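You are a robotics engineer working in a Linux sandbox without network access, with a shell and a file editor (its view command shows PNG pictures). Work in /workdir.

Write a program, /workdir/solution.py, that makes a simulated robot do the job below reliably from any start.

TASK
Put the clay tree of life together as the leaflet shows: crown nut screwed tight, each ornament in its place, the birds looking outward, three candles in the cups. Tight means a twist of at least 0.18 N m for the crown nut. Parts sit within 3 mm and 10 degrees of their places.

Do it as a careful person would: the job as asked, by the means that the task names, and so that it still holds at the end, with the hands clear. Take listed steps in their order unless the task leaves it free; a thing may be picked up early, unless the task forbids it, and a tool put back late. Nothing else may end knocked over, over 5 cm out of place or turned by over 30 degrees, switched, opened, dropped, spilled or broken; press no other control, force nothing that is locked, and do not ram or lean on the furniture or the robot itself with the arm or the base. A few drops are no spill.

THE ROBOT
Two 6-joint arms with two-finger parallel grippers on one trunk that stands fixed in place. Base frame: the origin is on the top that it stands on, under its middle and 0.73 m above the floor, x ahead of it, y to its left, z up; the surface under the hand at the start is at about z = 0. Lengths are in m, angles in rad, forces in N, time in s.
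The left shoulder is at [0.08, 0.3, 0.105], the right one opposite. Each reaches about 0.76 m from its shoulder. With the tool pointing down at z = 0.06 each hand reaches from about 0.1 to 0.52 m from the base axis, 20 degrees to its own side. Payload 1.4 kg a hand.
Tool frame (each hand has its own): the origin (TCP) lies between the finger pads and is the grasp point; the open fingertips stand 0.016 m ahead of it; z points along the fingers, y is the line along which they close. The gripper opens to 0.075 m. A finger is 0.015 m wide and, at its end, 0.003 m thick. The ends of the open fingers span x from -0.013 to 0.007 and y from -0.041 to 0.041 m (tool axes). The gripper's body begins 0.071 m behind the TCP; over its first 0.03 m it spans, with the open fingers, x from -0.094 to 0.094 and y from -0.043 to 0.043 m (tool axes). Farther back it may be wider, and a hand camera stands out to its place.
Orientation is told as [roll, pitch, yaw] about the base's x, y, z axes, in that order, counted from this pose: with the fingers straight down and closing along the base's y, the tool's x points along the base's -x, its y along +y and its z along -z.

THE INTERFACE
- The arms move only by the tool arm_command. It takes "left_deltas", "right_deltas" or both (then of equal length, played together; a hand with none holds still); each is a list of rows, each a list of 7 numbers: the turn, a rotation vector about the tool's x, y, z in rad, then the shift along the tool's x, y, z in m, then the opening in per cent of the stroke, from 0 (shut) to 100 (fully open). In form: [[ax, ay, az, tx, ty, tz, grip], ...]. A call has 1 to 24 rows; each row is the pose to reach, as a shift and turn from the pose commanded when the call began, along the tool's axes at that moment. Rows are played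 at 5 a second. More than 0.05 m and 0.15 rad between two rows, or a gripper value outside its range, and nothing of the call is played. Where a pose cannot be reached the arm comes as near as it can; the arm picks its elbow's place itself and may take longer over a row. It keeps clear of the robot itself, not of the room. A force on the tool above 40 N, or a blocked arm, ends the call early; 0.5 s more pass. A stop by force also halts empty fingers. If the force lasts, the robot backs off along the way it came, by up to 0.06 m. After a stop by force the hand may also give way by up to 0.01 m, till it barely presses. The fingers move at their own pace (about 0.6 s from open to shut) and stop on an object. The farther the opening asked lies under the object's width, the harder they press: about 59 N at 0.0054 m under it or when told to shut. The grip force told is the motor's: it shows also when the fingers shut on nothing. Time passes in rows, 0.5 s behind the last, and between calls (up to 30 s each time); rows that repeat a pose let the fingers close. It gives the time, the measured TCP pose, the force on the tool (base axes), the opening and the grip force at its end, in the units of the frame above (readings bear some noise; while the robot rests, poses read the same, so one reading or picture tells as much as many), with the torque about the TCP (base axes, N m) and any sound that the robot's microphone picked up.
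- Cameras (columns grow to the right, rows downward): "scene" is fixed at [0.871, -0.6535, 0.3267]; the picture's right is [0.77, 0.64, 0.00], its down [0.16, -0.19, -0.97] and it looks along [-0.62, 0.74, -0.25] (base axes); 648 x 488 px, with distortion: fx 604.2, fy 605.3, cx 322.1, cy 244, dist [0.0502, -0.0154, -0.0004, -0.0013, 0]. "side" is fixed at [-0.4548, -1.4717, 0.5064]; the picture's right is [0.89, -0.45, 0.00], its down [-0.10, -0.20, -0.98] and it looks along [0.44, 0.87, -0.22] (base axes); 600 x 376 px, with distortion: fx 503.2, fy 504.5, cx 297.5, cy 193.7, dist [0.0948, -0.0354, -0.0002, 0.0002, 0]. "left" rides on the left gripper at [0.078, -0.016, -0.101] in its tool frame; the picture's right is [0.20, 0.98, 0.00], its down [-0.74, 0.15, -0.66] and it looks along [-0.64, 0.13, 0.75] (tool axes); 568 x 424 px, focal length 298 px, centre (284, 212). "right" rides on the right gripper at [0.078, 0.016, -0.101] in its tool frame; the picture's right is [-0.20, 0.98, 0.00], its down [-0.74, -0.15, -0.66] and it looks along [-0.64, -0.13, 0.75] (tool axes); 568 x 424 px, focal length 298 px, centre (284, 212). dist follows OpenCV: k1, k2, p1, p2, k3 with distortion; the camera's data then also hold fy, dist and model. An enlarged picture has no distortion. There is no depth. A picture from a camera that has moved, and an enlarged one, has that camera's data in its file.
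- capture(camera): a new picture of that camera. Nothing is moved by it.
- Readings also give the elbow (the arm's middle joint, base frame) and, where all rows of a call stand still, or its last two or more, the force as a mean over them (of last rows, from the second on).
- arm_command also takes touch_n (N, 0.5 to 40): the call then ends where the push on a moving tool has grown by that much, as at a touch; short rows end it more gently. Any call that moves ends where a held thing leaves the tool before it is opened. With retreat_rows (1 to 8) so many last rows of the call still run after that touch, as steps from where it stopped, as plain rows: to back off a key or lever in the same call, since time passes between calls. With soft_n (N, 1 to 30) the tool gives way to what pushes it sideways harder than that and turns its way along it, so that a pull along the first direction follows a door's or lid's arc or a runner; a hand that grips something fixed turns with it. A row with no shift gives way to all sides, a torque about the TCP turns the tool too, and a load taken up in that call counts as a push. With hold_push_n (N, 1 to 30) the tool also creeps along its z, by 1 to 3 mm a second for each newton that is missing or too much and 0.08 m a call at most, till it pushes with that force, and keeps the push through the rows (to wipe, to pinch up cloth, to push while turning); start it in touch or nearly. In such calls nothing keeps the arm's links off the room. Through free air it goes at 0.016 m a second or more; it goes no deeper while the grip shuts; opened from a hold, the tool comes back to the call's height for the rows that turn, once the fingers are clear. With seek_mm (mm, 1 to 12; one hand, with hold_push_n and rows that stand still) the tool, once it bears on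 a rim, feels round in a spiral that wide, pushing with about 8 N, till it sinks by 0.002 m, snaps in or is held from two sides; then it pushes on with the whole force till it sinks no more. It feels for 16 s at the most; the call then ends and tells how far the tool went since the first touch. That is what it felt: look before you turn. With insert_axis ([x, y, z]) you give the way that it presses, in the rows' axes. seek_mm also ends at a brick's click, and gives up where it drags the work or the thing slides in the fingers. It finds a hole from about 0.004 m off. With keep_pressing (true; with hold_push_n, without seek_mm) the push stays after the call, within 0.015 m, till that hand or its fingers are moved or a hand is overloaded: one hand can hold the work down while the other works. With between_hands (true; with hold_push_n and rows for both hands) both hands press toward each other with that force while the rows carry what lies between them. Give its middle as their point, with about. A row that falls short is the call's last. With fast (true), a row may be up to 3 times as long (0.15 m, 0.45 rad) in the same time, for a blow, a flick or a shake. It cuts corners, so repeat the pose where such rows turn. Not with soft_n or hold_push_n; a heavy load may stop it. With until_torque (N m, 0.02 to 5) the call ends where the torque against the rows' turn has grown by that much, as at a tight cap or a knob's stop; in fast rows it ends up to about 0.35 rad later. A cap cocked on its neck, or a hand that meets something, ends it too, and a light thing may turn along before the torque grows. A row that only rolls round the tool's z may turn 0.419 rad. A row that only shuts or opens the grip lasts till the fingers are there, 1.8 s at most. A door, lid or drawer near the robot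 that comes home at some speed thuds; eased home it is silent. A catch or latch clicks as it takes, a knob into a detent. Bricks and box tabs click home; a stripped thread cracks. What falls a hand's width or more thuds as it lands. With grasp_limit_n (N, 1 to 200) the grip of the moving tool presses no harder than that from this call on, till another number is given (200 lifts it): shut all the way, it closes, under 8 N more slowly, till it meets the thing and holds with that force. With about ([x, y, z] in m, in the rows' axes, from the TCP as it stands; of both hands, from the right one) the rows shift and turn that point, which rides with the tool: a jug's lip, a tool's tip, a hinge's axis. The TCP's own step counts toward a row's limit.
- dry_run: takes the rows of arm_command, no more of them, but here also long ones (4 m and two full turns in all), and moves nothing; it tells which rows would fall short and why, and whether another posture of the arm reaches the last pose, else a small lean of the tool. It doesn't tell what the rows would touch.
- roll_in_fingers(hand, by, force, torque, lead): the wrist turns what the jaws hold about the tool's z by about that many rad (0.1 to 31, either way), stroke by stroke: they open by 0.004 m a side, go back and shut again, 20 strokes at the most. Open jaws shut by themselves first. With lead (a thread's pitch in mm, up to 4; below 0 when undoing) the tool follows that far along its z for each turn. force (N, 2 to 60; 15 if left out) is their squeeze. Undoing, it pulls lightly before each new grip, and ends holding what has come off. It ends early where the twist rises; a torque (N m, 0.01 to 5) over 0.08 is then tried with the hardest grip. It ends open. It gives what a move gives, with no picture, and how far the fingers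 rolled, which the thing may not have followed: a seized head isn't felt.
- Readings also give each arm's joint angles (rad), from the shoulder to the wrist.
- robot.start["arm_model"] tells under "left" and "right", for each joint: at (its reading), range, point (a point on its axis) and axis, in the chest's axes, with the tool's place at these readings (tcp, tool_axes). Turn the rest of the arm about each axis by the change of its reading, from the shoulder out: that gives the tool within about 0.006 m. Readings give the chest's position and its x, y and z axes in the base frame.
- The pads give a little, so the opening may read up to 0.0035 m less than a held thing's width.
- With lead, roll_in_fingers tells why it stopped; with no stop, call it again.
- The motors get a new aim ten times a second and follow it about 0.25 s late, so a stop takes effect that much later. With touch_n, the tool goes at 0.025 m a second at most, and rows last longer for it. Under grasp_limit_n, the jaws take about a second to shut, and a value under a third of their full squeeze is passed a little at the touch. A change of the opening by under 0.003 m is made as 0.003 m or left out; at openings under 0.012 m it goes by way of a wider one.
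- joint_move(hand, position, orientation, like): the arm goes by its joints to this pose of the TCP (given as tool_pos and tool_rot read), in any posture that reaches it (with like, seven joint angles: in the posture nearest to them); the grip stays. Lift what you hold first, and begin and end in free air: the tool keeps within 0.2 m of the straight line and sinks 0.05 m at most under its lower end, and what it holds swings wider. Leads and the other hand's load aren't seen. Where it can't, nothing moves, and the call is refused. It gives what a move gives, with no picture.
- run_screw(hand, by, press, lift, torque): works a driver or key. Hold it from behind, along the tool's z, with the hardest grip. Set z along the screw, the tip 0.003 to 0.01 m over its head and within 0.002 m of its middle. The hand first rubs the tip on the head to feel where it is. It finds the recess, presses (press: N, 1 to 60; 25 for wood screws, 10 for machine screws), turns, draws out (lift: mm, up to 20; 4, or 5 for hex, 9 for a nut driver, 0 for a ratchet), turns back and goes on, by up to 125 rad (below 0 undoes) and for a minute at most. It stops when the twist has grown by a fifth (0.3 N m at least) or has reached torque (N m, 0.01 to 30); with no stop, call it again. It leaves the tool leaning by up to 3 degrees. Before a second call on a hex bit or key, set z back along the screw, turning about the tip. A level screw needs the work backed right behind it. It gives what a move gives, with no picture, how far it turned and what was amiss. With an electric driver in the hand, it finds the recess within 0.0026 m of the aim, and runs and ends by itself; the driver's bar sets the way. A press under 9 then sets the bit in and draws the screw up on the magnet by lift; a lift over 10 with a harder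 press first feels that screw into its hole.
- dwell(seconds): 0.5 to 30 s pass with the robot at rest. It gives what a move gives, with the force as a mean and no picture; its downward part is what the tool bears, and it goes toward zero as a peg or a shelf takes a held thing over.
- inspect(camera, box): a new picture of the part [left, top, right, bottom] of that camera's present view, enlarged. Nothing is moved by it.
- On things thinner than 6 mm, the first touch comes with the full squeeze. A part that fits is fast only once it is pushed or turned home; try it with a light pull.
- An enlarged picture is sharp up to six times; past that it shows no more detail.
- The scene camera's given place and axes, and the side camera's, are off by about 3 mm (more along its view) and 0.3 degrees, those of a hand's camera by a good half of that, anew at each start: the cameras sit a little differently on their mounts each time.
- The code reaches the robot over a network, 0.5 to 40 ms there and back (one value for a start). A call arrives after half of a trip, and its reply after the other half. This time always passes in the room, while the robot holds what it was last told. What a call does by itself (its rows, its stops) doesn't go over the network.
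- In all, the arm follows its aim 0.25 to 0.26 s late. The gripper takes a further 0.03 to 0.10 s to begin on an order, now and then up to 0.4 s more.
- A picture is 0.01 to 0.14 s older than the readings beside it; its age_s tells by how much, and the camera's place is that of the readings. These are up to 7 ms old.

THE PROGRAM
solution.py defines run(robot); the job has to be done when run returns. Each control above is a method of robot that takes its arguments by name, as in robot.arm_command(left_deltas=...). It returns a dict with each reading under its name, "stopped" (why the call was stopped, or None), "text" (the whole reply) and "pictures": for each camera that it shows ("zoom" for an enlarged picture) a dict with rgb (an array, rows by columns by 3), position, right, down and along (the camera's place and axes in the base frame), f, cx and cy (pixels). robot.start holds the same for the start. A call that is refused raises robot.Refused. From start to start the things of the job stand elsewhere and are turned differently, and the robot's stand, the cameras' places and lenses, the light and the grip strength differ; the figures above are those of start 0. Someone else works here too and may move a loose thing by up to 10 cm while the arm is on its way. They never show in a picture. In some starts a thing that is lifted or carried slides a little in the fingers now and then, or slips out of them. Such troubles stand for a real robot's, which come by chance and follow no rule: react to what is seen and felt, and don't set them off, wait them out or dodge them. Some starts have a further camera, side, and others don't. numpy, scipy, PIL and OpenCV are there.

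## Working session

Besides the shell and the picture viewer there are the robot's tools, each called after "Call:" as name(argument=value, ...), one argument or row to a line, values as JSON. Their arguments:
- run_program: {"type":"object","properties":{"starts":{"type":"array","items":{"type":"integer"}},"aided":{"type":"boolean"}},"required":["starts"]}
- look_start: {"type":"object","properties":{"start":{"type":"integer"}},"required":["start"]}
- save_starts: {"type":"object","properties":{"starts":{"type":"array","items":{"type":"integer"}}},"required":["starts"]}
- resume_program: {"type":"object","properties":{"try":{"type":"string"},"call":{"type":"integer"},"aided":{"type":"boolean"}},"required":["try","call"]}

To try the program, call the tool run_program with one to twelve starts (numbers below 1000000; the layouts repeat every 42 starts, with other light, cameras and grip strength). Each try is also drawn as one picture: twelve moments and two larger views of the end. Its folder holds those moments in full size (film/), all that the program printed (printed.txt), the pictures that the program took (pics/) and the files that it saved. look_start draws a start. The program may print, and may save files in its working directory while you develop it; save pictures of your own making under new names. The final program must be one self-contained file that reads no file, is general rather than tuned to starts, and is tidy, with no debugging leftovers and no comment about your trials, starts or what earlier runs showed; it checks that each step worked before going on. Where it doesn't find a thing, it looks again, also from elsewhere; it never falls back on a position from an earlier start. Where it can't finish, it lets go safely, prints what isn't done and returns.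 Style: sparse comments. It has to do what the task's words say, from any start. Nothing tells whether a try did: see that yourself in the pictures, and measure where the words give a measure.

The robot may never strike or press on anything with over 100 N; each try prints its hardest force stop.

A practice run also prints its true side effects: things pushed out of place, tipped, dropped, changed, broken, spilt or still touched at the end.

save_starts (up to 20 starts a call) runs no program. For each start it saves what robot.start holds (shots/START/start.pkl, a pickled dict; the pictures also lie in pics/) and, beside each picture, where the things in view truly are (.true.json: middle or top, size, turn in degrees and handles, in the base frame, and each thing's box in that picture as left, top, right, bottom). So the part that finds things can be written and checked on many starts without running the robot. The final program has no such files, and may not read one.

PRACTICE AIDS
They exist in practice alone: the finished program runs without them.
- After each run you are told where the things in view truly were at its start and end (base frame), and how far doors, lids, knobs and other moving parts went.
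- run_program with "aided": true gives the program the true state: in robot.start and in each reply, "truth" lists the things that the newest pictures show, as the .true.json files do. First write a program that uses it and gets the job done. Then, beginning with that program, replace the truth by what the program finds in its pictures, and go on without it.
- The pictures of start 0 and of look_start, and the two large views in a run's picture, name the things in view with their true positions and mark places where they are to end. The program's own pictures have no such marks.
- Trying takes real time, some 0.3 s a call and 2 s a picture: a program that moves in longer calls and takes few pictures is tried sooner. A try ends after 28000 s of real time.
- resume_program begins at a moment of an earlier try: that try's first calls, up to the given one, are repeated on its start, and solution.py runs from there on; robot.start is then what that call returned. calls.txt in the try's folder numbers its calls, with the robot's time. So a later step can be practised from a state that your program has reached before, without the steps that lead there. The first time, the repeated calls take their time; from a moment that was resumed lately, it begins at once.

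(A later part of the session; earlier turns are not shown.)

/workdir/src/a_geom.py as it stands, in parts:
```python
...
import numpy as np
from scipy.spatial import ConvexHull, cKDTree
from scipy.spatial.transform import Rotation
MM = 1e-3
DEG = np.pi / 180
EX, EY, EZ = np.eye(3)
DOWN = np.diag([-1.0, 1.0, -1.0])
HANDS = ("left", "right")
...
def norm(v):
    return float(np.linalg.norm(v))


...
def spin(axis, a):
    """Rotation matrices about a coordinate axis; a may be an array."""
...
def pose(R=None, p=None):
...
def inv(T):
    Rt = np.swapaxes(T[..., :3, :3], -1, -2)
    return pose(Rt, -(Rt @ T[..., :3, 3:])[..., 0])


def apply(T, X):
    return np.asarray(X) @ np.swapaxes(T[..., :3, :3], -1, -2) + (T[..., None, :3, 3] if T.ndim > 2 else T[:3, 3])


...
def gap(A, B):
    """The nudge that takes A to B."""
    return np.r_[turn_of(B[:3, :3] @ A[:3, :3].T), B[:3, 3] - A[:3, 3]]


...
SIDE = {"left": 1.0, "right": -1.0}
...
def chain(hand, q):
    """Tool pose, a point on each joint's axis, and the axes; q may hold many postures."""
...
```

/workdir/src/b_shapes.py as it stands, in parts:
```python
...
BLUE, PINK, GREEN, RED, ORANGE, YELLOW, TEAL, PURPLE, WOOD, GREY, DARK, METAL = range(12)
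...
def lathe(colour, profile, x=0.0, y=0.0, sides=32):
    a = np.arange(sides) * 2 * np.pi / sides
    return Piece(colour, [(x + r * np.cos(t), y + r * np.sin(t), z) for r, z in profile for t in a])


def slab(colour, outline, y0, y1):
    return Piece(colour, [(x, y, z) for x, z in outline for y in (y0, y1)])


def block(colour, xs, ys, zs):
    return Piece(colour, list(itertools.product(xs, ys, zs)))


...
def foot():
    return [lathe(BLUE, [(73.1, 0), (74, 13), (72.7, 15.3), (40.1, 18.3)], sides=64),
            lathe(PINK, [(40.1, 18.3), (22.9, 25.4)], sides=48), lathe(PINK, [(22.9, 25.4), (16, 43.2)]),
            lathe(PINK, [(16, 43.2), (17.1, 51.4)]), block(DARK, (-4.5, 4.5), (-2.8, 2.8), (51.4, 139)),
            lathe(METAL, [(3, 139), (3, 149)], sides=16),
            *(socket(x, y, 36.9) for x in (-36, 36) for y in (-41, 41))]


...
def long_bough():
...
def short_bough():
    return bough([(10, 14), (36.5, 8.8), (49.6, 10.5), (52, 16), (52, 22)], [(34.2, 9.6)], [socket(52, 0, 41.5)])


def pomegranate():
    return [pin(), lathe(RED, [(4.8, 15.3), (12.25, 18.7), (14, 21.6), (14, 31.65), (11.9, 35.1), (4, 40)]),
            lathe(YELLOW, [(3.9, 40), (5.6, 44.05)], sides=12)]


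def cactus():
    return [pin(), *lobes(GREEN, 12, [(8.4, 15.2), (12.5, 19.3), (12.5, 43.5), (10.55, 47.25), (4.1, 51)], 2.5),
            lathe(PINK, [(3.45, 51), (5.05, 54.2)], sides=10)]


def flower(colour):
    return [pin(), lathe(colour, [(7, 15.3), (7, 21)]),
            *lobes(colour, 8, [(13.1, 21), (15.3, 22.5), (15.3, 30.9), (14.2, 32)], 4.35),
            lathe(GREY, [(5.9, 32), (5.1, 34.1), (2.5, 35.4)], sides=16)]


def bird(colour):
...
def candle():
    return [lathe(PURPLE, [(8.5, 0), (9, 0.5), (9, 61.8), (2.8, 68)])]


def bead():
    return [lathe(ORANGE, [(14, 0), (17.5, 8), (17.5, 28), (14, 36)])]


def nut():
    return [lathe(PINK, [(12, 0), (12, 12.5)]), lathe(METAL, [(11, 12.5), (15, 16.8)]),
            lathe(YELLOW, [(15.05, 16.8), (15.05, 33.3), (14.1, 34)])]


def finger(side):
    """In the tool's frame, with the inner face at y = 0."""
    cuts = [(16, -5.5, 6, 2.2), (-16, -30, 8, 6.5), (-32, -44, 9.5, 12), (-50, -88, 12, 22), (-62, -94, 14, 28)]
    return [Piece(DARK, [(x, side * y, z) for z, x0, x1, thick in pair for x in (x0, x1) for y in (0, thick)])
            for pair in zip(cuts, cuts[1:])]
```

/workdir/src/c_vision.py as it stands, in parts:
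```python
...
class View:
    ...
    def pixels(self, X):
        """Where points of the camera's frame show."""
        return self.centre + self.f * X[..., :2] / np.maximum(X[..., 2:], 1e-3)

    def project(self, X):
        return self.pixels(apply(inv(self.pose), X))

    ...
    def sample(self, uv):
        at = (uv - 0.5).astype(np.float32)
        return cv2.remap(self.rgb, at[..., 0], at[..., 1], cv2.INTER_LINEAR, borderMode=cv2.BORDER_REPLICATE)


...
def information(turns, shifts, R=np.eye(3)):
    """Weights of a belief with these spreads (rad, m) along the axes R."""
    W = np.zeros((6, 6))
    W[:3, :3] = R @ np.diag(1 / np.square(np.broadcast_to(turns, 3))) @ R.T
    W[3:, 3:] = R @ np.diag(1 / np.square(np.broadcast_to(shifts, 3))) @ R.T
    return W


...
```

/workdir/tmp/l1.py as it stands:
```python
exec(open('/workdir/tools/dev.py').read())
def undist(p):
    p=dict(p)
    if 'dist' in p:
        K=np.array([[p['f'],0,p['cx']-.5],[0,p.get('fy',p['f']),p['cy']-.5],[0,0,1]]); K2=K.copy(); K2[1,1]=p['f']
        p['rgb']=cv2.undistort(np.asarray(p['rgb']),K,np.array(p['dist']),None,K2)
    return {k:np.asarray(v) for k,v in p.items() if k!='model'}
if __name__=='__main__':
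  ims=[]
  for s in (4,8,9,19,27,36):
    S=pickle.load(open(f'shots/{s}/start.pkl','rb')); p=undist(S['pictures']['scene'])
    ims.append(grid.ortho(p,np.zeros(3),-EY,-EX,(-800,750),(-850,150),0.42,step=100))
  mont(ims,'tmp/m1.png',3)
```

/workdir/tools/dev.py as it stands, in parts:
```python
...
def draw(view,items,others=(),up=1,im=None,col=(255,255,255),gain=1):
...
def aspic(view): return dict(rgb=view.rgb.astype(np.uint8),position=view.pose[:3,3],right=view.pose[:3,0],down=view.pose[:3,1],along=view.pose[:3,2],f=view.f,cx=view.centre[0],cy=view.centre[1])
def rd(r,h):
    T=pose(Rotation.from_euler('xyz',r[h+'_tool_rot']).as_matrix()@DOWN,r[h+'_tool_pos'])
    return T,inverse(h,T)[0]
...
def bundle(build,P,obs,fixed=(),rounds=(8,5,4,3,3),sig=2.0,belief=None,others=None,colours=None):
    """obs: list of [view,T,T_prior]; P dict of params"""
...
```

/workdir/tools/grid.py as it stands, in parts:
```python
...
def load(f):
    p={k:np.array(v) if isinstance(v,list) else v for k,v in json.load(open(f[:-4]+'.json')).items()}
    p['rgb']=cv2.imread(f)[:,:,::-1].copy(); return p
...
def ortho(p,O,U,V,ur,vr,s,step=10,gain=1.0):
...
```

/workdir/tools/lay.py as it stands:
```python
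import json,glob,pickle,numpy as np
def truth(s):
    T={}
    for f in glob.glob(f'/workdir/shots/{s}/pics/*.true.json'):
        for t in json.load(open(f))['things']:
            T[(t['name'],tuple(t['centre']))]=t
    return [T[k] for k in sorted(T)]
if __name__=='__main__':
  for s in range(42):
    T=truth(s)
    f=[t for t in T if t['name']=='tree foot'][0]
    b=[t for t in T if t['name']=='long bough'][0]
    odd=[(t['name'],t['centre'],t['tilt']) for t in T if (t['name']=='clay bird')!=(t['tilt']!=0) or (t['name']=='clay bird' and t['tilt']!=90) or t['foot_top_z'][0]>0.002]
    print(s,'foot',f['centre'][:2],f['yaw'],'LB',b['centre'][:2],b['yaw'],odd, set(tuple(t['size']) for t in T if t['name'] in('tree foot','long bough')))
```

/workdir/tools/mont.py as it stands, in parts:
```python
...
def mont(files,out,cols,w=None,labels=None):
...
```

View /workdir/tmp/m1.png

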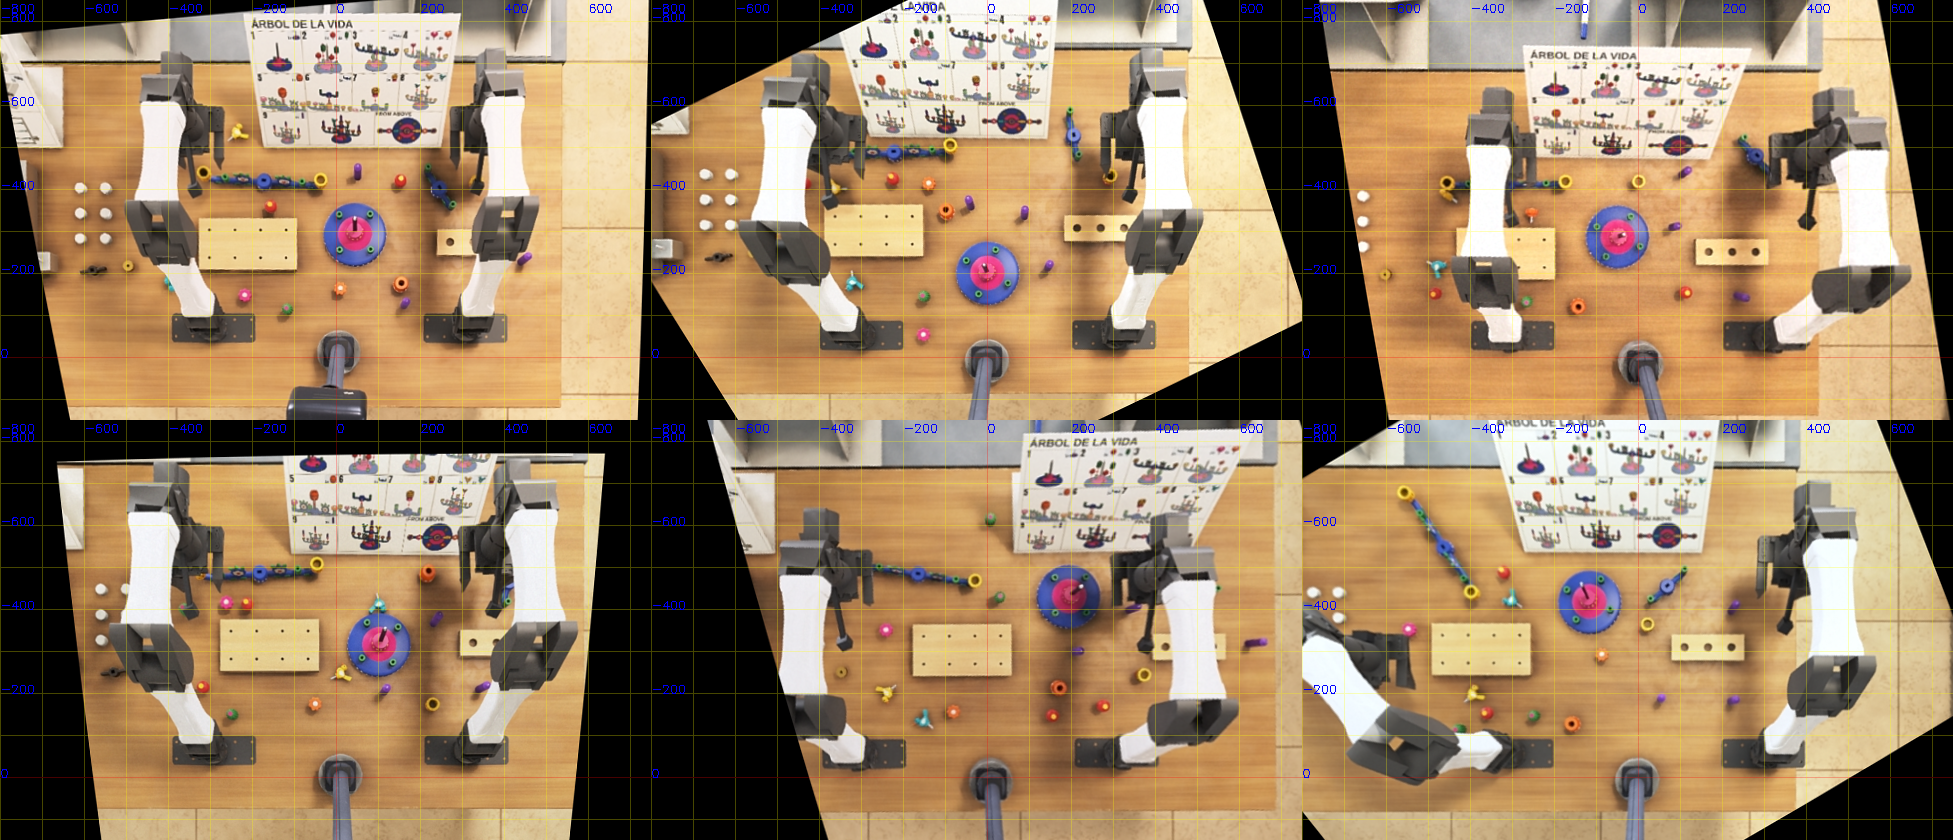

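```bash
cd /workdir; cat > tmp/l2.py <<'E'
exec(open('/workdir/tmp/l1.py').read().split("if __name__")[0])
from types import SimpleNamespace as NS
def board(P):
    p=NS(**P); a=p.lean*DEG; u=np.array([np.sin(a),np.cos(a)])
    return [slab(GREY,[(0,p.z0),(3,p.z0),u*p.L+(3,p.z0),u*p.L+(0,p.z0)],-p.w,p.w)]
P=dict(lean=32,L=300,w=210,z0=2)
obs=[]
for s,x,y in ((4,.495,-.04),(8,.52,.065),(9,.472,.045),(19,.53,-.1),(27,.53,-.26),(36,.53,.06)):
    S=pickle.load(open(f'shots/{s}/start.pkl','rb')); v=View(undist(S['pictures']['scene'])); T=pose(None,[x,y,0]); obs.append([v,T,T])
P=bundle(board,P,obs,('z0',),rounds=(14,10,8,5,4,3),sig=10,belief=information([0.003,0.003,0.02],[0.02,0.02,0.003]))
B=board(P)
ims=[draw(v,[(B,T)],col=(0,0,255)) for v,T,_ in obs[:3]]
for v,T,_ in obs: print(gap(np.eye(4),T)*[57,57,57,1e3,1e3,1e3])
D=pickle.load(open('runs/011_start8/data.pkl','rb')); CAM=pickle.load(open('tmp/cams.pkl','rb'))
def rack(P):
    p=NS(**P); return [block(METAL,(-p.a,p.a),(-p.b,p.b),(0,p.h))]
for i,c,P in ((80,[.297,.268,0],dict(a=60,b=115,h=20)),(12,[.30,-.262,0],dict(a=30,b=85,h=22)),(85,[.297,.268,0],dict(a=60,b=115,h=20))):
    ims.append(draw(View(D[i][4],CAM[i]),[(rack(P),pose(None,c))],col=(255,0,0)))
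mont(ims,'tmp/m1.png',3)
E
python tmp/l2.py
```

```text
mad px 0.12 lean=30.53(0.92) L=297.72(4.28) w=211.27(0.56)
[ -0.01   0.     0.04 498.89 -37.56  -0.18]
[  0.01   0.    -0.61 522.54  68.49  -0.43]
[  0.02   0.01  -0.7  474.35  41.32  -1.23]
[  -0.02   -0.02   -0.49  529.04 -103.56    1.88]
[  -0.02   -0.01    0.02  535.22 -267.98    0.75]
[  0.     0.    -0.22 535.49  59.81  -0.55]
```

View /workdir/tmp/m1.png

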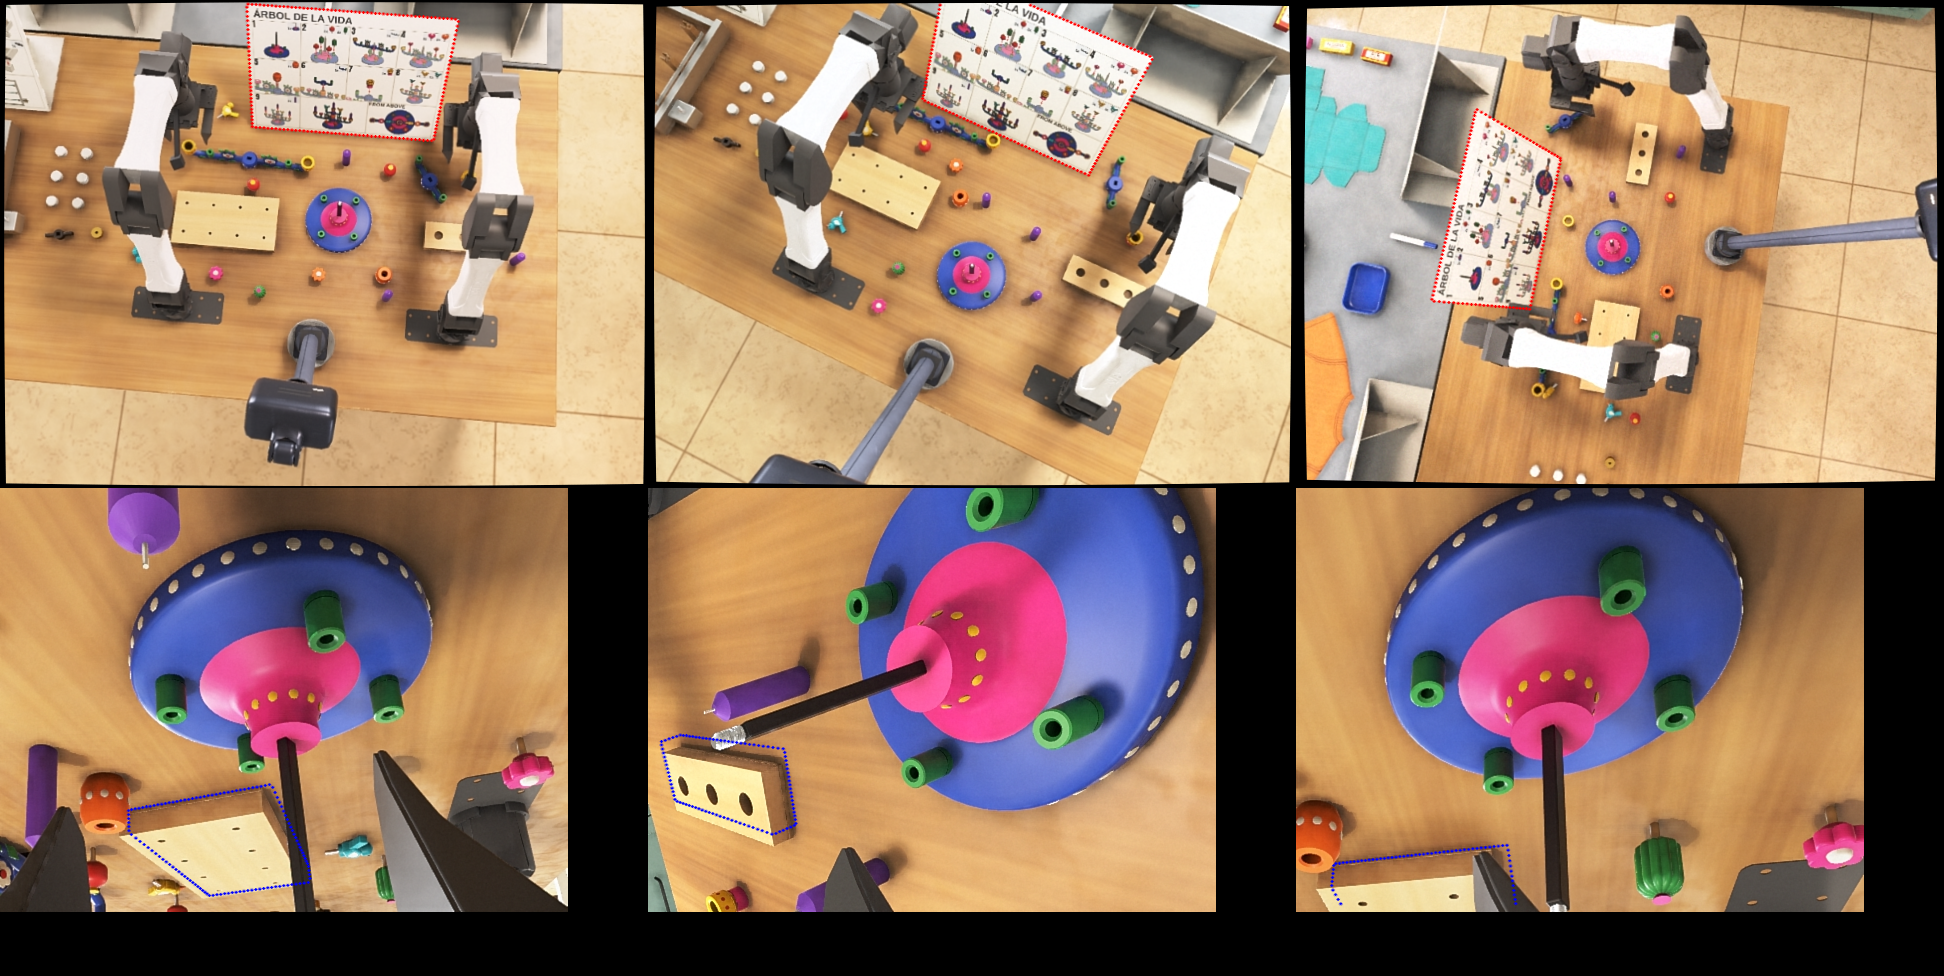

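```bash
cd /workdir; cat > tmp/l3.py <<'E'
exec(open('/workdir/tmp/l1.py').read().split("if __name__")[0])
u=np.array([np.sin(30*DEG),0,np.cos(30*DEG)])
B=[slab(GREY,[(0,2),(3,2),(151.5,259),(148.5,259)],-210.5,210.5)]
ins=np.array([u*l+EY*w for l,w in [(0.008,w) for w in np.linspace(-.2,.2,12)]+[(l,s*0.204) for l in np.linspace(0.02,0.28,8) for s in(-1,1)]])
out=np.array([u*l+EY*w for l,w in [(-0.01,w) for w in np.linspace(-.2,.2,12)]+[(l,s*0.22) for l in np.linspace(0.02,0.28,8) for s in(-1,1)]])
ims=[];lab=[];LP={}
for s in range(42):
    S=pickle.load(open(f'shots/{s}/start.pkl','rb')); v=View(undist(S['pictures']['scene']))
    g=np.stack(np.meshgrid(np.arange(.42,.66,.005),np.arange(-.5,.3,.005),[0]),-1).reshape(-1,1,3)
    white=lambda X:(lambda c:c.min(-1)/(c.max(-1)+30)*c.min(-1)/255)(v.sample(v.project(X)))
    k=np.argmax(np.clip(white(g+ins)-white(g+out),-.1,.3).mean(1)); T=pose(None,g[k,0])
    f=Fit([v],B,T,information([0.003,0.003,0.02],[0.02,0.02,0.003]),reaches=(15,10,6,4)); LP[s]=(f.pose[:3,3],f.score)
    if f.score>0.45 and v.pose[0,3]<0.6:
        im=grid.ortho(aspic(v),f.pose[:3,3],-EY,-u,(100,210),(-280,-90),1.3,step=1000); ims.append(im); lab.append(s)
print({s:(np.round(p[:2],2).tolist(),round(c,1)) for s,(p,c) in LP.items()})
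pickle.dump(LP,open('tmp/leaflets.pkl','wb'))
mont(ims,'tmp/m1.png',13,None,lab)
E
python tmp/l3.py
```

```text
{0: ([0.62, 0.18], 0.0), 1: ([0.54, -0.08], 0.4), 2: ([0.54, 0.13], 0.5), 3: ([0.54, -0.03], 0.4), 4: ([0.5, -0.04], 0.5), 5: ([0.54, -0.22], 0.6), 6: ([0.49, -0.02], 0.6), 7: ([0.55, -0.06], 0.2), 8: ([0.52, 0.07], 0.6), 9: ([0.47, 0.04], 0.5), 10: ([0.53, 0.05], 0.7), 11: ([0.54, -0.12], 0.5), 12: ([0.54, 0.03], 0.4), 13: ([0.45, 0.15], 0.2), 14: ([0.53, 0.03], 0.5), 15: ([0.54, 0.13], 0.4), 16: ([0.49, 0.02], 0.3), 17: ([0.54, -0.2], 0.4), 18: ([0.49, -0.04], 0.4), 19: ([0.53, -0.1], 0.8), 20: ([0.54, 0.14], 0.3), 21: ([0.53, -0.36], 0.6), 22: ([0.54, -0.09], 0.5), 23: ([0.53, -0.17], 0.4), 24: ([0.53, 0.01], 0.5), 25: ([0.46, -0.18], 0.4), 26: ([0.54, 0.04], 0.5), 27: ([0.54, -0.27], 0.3), 28: ([0.52, 0.17], 0.5), 29: ([0.54, -0.01], 0.6), 30: ([0.54, -0.05], 0.6), 31: ([0.55, -0.09], 0.5), 32: ([0.48, -0.19], 0.4), 33: ([0.54, -0.03], 0.6), 34: ([0.45, -0.1], 0.4), 35: ([0.53, 0.04], 0.7), 36: ([0.53, 0.06], 0.5), 37: ([0.54, -0.19], 0.4), 38: ([0.54, -0.17], 0.9), 39: ([0.54, 0.11], 0.8), 40: ([0.53, -0.08], 0.4), 41: ([0.54, -0.06], 0.6)}
```

View /workdir/tmp/m1.png

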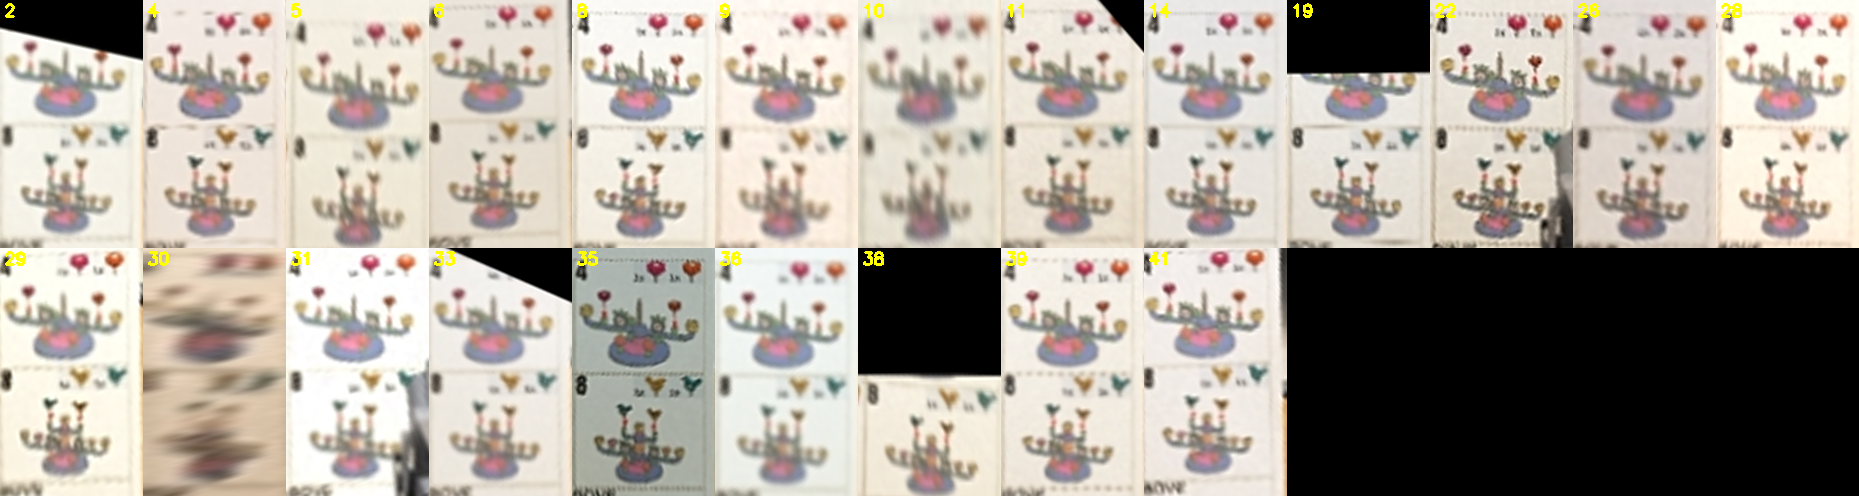

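```bash
cd /workdir
python - <<'E'
import sys; sys.path.insert(0,'/workdir/tools')
from lay import *
print([(s,t['name'].split()[-1],t['tilt'],t['centre'][2],t['foot_top_z']) for s in range(42) for t in truth(s) if (t['name']=='clay bird')!=(t['tilt']!=0) or (t['name']=='clay bird' and t['tilt']!=90) or t['foot_top_z'][0]>0.002])
import pickle
for s in (0,5,9,36):
    S=pickle.load(open(f'/workdir/shots/{s}/start.pkl','rb')); print(S['left_tool_pos'],S['right_tool_pos'],S['left_tool_rot'],S['chest position'])
print({k:v for k,v in S['pictures']['left'].items() if k!='rgb'}); print([j['range'] for j in S['arm_model']['left']['joints']] if 'joints' in S['arm_model']['left'] else S['arm_model']['left'])
E
sed -i 's/^from scipy.spatial import ConvexHull, cKDTree/from scipy.ndimage import distance_transform_edt\nfrom scipy.spatial import ConvexHull/' src/a_geom.py
cat >> src/b_shapes.py <<'E'


def leaflet():
    return [slab(GREY, [(0, 2), (3, 2), (151.5, 259), (148.5, 259)], -210.5, 210.5)]


def leaflet_stand():
    return [slab(GREY, [(0, 0), (190, 0), (152, 260), (148, 260)], -211, 211)]


def rack(x, y):
    return [block(WOOD, (-x, x), (-y, y), (0, 20))]


def arm_mount():
    return [block(DARK, (-37, 37), (-100, 100), (0, 8)), lathe(DARK, [(45, 0), (45, 70), (55, 80), (55, 145)], sides=12)]


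def pole():
    return [lathe(DARK, [(55, 0), (55, 60)], sides=12), lathe(DARK, [(32, 60), (32, 600)], sides=12)]
E
cat > src/d_world.py <<'E'


# ---------------------------------------------------------------- kinds of things

class Field:
    """Distances from a shape, kept on a grid."""

    def __init__(self, shape, cell):
        points = np.vstack([p.points for p in shape])
        self.cell, self.low = cell, points.min(0) - 12 * cell
        solid = np.zeros(np.ceil(np.ptp(points, axis=0) / cell).astype(int) + 25, bool)
        for piece in shape:
            a = ((piece.points.min(0) - self.low) / cell).astype(int)
            b = ((piece.points.max(0) - self.low) / cell).astype(int) + 2
            X = np.moveaxis(np.mgrid[a[0]:b[0], a[1]:b[1], a[2]:b[2]], 0, -1) * cell + self.low
            depth = (X @ piece.planes[:, :3].T + piece.planes[:, 3]).max(-1)
            solid[a[0]:b[0], a[1]:b[1], a[2]:b[2]] |= depth < 0.35 * cell
        self.far = (distance_transform_edt(~solid) * cell).astype(np.float32)
        self.skin = np.argwhere(solid & (distance_transform_edt(solid) < 1.5)) * cell + self.low

    def __call__(self, X):
        at = (X - self.low) / self.cell
        inside = np.clip(at, 0, np.array(self.far.shape) - 1)
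        i = (inside + 0.5).astype(int)
        return self.far[i[..., 0], i[..., 1], i[..., 2]] + 0.8 * self.cell * np.abs(at - inside).max(-1)


def finger_balls():
    balls = []
    for z, x0, x1, thick in ((14.7, -5.5, 6, 2.6), (11.5, -9, 6.3, 3), (8, -12, 6.5, 3.4), (4, -15, 6.8, 3.8), (-1, -19, 7, 4.4),
                             (-7, -23, 7.5, 5.2), (-14, -29, 8, 6.4), (-22, -35, 8.6, 9), (-31, -44, 9.5, 12), (-42, -70, 11, 18),
                             (-55, -94, 14, 26)):
        for x in np.linspace(x0 + thick / 2, x1 - thick / 2, int((x1 - x0 - thick) / (thick + 2)) + 2):
            balls.append((x, thick / 2, z, thick / 2))
    return np.array(balls) * MM


FINGER_BALLS = finger_balls()
FINGERS = {1: finger(1), -1: finger(-1)}


def hand_balls(hand, opening):
    """Balls (x, y, z, radius) in the tool's frame that fill the fingers, the gripper and its camera."""
    s = SIDE[hand]
    body = [(x, y, -88, 19) for x in (-78, -55, -30, -4) for y in (-27, 0, 27)] + [(-44, 0, z, 34) for z in (-120, -150)]
    camera = [(x, -s * x / 5, -112, 9) for x in (5, 20, 35, 50)] + [(80, -s * 16, -108, 20)]
    one = FINGER_BALLS + [0, opening / 2, 0, 0]
    return np.vstack([np.array(camera + body) * MM, one, one * [1, -1, 1, 1]])


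def grips(centre, width, tilts, depths, frames=(np.eye(3),), ease=0.0):
    """Ways to hold a place (mm) on a part: tool pose in the part's frame, width, and how awkward each is.
    A tilt above 0 lowers the camera; depth is how far the place lies from the TCP toward the fingertips."""
    found = []
    for frame, tilt, depth in itertools.product(frames, tilts, depths):
        R = frame @ DOWN @ spin(1, -tilt * DEG)
        place = (np.array(centre) - R @ [-2 + depth / 6, 0, depth]) * MM
        found.append((pose(R, place), width * MM, ease + abs(tilt - 15) / 90 + (depth - min(depths)) / 20))
    return found


class Kind:
    def __init__(self, name, shape, colour=None, cell=1.0, copies=1, ribs=0, holds=(), rests=(0,), shank=0.0, squeeze=25):
        self.name, self.shape, self.colour, self.ribs = name, shape, colour, ribs
        self.shank, self.squeeze = shank * MM, squeeze
        self.points = np.vstack([p.points for p in shape])
        self.centre = (self.points.min(0) + self.points.max(0)) / 2
        self.radius = float(np.linalg.norm(self.points - self.centre, axis=1).max())
        self.field = Field(shape, cell * MM)
        skin = self.field.skin
        self.balls = skin[np.unique((skin / (3.5 * cell * MM + 0.002)).round(), axis=0, return_index=True)[1]]
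        self.round = copies > 2
        self.copies = pose(spin(2, np.arange(copies) * 2 * np.pi / copies))
        self.rests = [self.resting(spin(0, tilt * DEG)) for tilt in rests]
        holds = [h for h in holds if self.closes(*h[:2])]
        self.grasps, self.widths, self.awkward = (np.array([h[i] for h in holds]) for i in range(3))

    def closes(self, G, width):
        balls = hand_balls("left", width + 4 * MM)
        return (self.field(apply(G, balls[:, :3])) - balls[:, 3]).min() > 0

    def resting(self, R):
        """The pose in which it stands turned by R on the table, its middle over the origin."""
        middle = R @ self.centre
        return pose(R, [-middle[0], -middle[1], -(self.points @ R[2]).min()])


def make_kinds():
    steep, any_way = range(-60, 61, 10), [*range(-60, 61, 10), -135, -120, -105, -90, -75, 75, 90, 105, 120, 135]
    both = [spin(2, 0.0), spin(2, np.pi)]

    def across(slope):
        return [spin(1, -slope * DEG) @ spin(2, a) for a in (np.pi / 2, -np.pi / 2)]

    flat = [s * t for s in (-1, 1) for t in (50, 60, 70, 80, 90, 100)]
    perch = (grips((2, 0, 28.5), 14, range(-120, 121, 15), (3, 9), both)
             + grips((-16, 0, 37), 8.6, flat, (8, 11, 13), across(44), 0.2)
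             + grips((2.5, 0, 26), 24.5, flat, (8, 11, 13), across(20), 0.6))
    ornament = dict(copies=24, shank=15)
    kinds = [
        Kind("foot", foot(), PINK, 2, 2, holds=grips((0, 0, 112), 5.6, range(-90, 91, 10), (2,))
             + grips((0, 0, 112), 9, range(-90, 91, 10), (2,), [spin(2, np.pi / 2)]), squeeze=200),
        Kind("long bough", long_bough(), BLUE, 1.5, 2, squeeze=200,
             holds=grips((48, 0, 31), 7, steep, (4,)) + grips((-48, 0, 31), 7, steep, (4,), ease=0.4)),
        Kind("short bough", short_bough(), BLUE, 1, 2, holds=grips((0, 0, 14), 33.2, steep, (5, 9)), squeeze=40),
        Kind("bead", bead(), ORANGE, copies=24, holds=grips((0, 0, 21), 34, any_way, (2, 8)), rests=(0, 90)),
        Kind("crown nut", nut(), YELLOW, copies=24, holds=grips((0, 0, 25), 30, any_way, (2, 8)), rests=(0, 90, 180), shank=10),
        Kind("candle", candle(), PURPLE, copies=24, rests=(0, 90), shank=16,
             holds=grips((0, 0, 46), 18, any_way, (3, 8, 11)) + grips((0, 0, 34), 18, steep, (3, 8, 11), ease=0.1)),
        Kind("pomegranate", pomegranate(), RED, holds=grips((0, 0, 26.6), 28, any_way, (3, 8)), rests=(0, 90, 60), **ornament),
        Kind("cactus", cactus(), GREEN, ribs=12, holds=grips((0, 0, 33), 24.5, any_way, (3, 8)), rests=(0, 90), **ornament)]
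    for name, colour in (("pink flower", PINK), ("orange flower", ORANGE)):
        kinds.append(Kind(name, flower(colour), colour, ribs=8, holds=grips((0, 0, 26.7), 29.5, any_way, (3, 8)),
                          rests=(0, 60, 90, 180), **ornament))
    for name, colour in (("teal bird", TEAL), ("yellow bird", YELLOW)):
        kinds.append(Kind(name, bird(colour), colour, holds=perch, rests=(90, -90), shank=15))
    kinds += [Kind("leaflet", leaflet_stand(), cell=4), Kind("pin rack", rack(60, 115), cell=2), Kind("candle rack", rack(30, 85), cell=2),
              Kind("arm mount", arm_mount(), cell=3), Kind("pole", pole(), cell=4)]
    return {kind.name: kind for kind in kinds}


class Thing:
    def __init__(self, kind, T, fixed=False):
        self.kind, self.pose, self.fixed = kind, T, fixed
        self.host = None

    @property
    def centre(self):
        return apply(self.pose, self.kind.centre)

    def carried_by(self, other):
        return self is other or (self.host is not None and self.host.carried_by(other))


def distances(things, X, radii):
    """How far each set of balls (X: sets, balls, 3) stays from the things; no more than 0.04 m is told."""
    flat = X.reshape(-1, 3)
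    radii = np.broadcast_to(radii, X.shape[:-1]).ravel()
    least = np.full(len(flat), 0.04)
    low, high = (flat - radii[:, None] - 0.04).T.copy(), (flat + radii[:, None] + 0.04).T.copy()
    for thing in things:
        points = apply(thing.pose, thing.kind.points)
        a, b = points.min(0), points.max(0)
        i = np.flatnonzero((low[2] < b[2]) & (low[1] < b[1]) & (high[1] > a[1]) & (low[0] < b[0]) & (high[0] > a[0]))
        if len(i):
            least[i] = np.minimum(least[i], thing.kind.field(apply(inv(thing.pose), flat[i])) - radii[i])
    return least.reshape(X.shape[:-1]).min(-1)


LINK_RADII = np.array([42, 40, 40, 40, 48, 40, 36, 34, 34, 42, 40, 38]) * MM


def link_balls(points):
    """Middles of the balls that fill upper arm, forearm and wrist, from the joints' points."""
    def between(i, j, shares):
        return points[..., i, None, :] + np.array(shares)[:, None] * (points[..., j, None, :] - points[..., i, None, :])
    return np.concatenate([between(1, 2, (0.2, 0.4, 0.6, 0.8, 1)), between(2, 3, (0.2, 0.4, 0.6, 0.8, 1)), between(3, 4, (0.5, 1))], -2)
E
cat > tmp/w1.py <<'E'
exec(open('/workdir/tmp/l1.py').read().split("if __name__")[0])
import time; t=time.time(); K=make_kinds(); print(time.time()-t)
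for k in K.values(): print(k.name,len(k.grasps),len(k.balls),k.field.far.shape)
b=K['teal bird']; print(np.unique(b.widths,return_counts=True))
ims=[]
for s,c in ((0,'scene'),(21,'scene'),(4,'side')):
    S=pickle.load(open(f'shots/{s}/start.pkl','rb')); v=View(undist(S['pictures'][c])); im=cv2.resize(v.rgb[:,:,::-1].astype(np.uint8),None,fx=1.5,fy=1.5)
    for h in HANDS:
        T,q=rd(S,h); T,P,A=chain(h,q); B=hand_balls(h,0.075)
        X=np.vstack([link_balls(P),apply(T,B[:,:3])]); r=np.r_[LINK_RADII,B[:,3]]; C=apply(inv(v.pose),X)
        for u,z,rr in zip(v.pixels(C),C[:,2],r): cv2.circle(im,(int(u[0]*1.5),int(u[1]*1.5)),int(1.5*v.f*rr/z),(0,255,0),1)
    if c=='side': im=cv2.resize(im[100:400,250:700],None,fx=2,fy=2)
    ims.append(im)
mont(ims[:2],'tmp/m1.png',2)
E
python tmp/w1.py
```

```text
[(2, 'cactus', 92, 0.012, [-0.003, 0.028]), (4, 'bird', 65, 0.015, [-0.014, 0.044]), (7, 'pomegranate', 68, 0.012, [-0.011, 0.034]), (9, 'bird', 67, 0.015, [-0.013, 0.044]), (9, 'flower', 96, 0.016, [-0.005, 0.037]), (10, 'bird', 117, 0.014, [-0.004, 0.032]), (14, 'bird', 84, 0.011, [-0.004, 0.026]), (14, 'flower', 96, 0.016, [-0.001, 0.033]), (16, 'bird', 65, 0.015, [-0.014, 0.044]), (18, 'bird', 74, 0.013, [-0.008, 0.035]), (18, 'flower', 96, 0.016, [-0.001, 0.034]), (21, 'cactus', 92, 0.012, [-0.003, 0.027]), (24, 'bird', 0, 0.031, [0.007, 0.055]), (25, 'cactus', 92, 0.012, [-0.004, 0.029]), (26, 'bird', 71, 0.015, [-0.01, 0.041]), (29, 'candle', 90, 0.009, [-0.001, 0.019]), (30, 'flower', 59, 0.01, [-0.014, 0.033]), (31, 'bird', 67, 0.015, [-0.013, 0.044]), (31, 'pomegranate', 68, 0.012, [-0.014, 0.038]), (32, 'bird', 65, 0.015, [-0.014, 0.044]), (33, 'cactus', 128, 0.021, [-0.008, 0.05]), (33, 'flower', 180, 0.016, [0.0, 0.032]), (33, 'pomegranate', 68, 0.012, [-0.011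, 0.034]), (37, 'pomegranate', 146, 0.019, [-0.008, 0.046]), (37, 'candle', 90, 0.009, [-0.003, 0.021]), (38, 'cactus', 92, 0.012, [-0.005, 0.03]), (40, 'bird', 67, 0.015, [-0.013, 0.044]), (41, 'flower', 96, 0.016, [-0.007, 0.039])]
[0.3998, 0.2964, 0.1304] [0.3997, -0.2969, 0.1308] [-0.009, -0.009, 0.009] [0.0001, -0.0, 0.1049]
[0.3966, 0.2963, 0.1314] [0.4001, -0.2966, 0.1308] [-0.008, 0.003, 0.008] [-0.0002, 0.0, 0.105]
[0.3997, 0.2966, 0.115] [0.3996, -0.2967, 0.1308] [-0.009, -0.009, 0.006] [-0.0001, -0.0001, 0.1052]
[0.2092, 0.5129, 0.1302] [0.3997, -0.2972, 0.1312] [-0.002, 0.01, 0.01] [-0.0, 0.0, 0.1051]
{'position': array([0.133 , 0.4962, 0.2316]), 'right': array([-2.133e-01,  9.770e-01,  9.000e-04]), 'down': array([0.7432, 0.1616, 0.6492]), 'along': array([ 0.6342,  0.1391, -0.7606]), 'f': 297.6, 'cx': 284.0, 'cy': 212.0, 'age_s': 0.088}
{'at': [-0.83113, 0.06667, 0.0, 1.73835, 1.34443, 1.57708, -0.81978], 'range': [[-2.58309, 3.01942], [-1.53589, 2.05949], [0.0, 0.0], [0.03491, 3.05433], [-1.53589, 1.53589], [0.03491, 3.10669], [-2.05949, 2.05949]], 'point': [[0.06, 0.3, -0.0409], [0.0735, 0.3148, 0.0], [0.0735, 0.3148, 0.0], [0.0854, 0.3278, 0.2634], [0.2554, 0.5141, 0.2649], [0.2816, 0.5429, 0.1906], [0.2546, 0.5136, 0.1557]], 'axis': [[0.0, 0.0, -1.0], [-0.7387, 0.674, 0.0], [0.0, 0.0, 0.0], [-0.7387, 0.674, 0.0], [-0.7387, 0.674, 0.0], [0.674, 0.7387, -0.0078], [0.0099, 0.0015, 1.0]], 'slides': [False, False, False, False, False, False, False], 'tcp': [0.2093, 0.5129, 0.0251], 'tool_axes': [[-0.9999, -0.0113, 0.01], [-0.0113, 0.9999, -0.0014], [-0.0099, -0.0015, -1.0]]}
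1.274259328842163
foot 38 676 (99, 99, 100)
long bough 15 629 (226, 49, 67)
short bough 26 389 (144, 61, 67)
bead 46 218 (60, 60, 61)
crown nut 46 170 (56, 56, 59)
candle 108 154 (43, 43, 93)
pomegranate 46 141 (53, 53, 70)
cactus 46 134 (50, 50, 80)
pink flower 46 89 (56, 56, 61)
orange flower 46 89 (56, 56, 61)
teal bird 110 109 (74, 40, 73)
yellow bird 110 109 (74, 40, 73)
leaflet 0 1652 (73, 131, 90)
pin rack 0 890 (85, 140, 35)
candle rack 0 314 (55, 110, 35)
arm mount 0 624 (62, 92, 74)
pole 0 706 (53, 53, 175)
(array([0.01, 0.01]), array([42, 68]))
```

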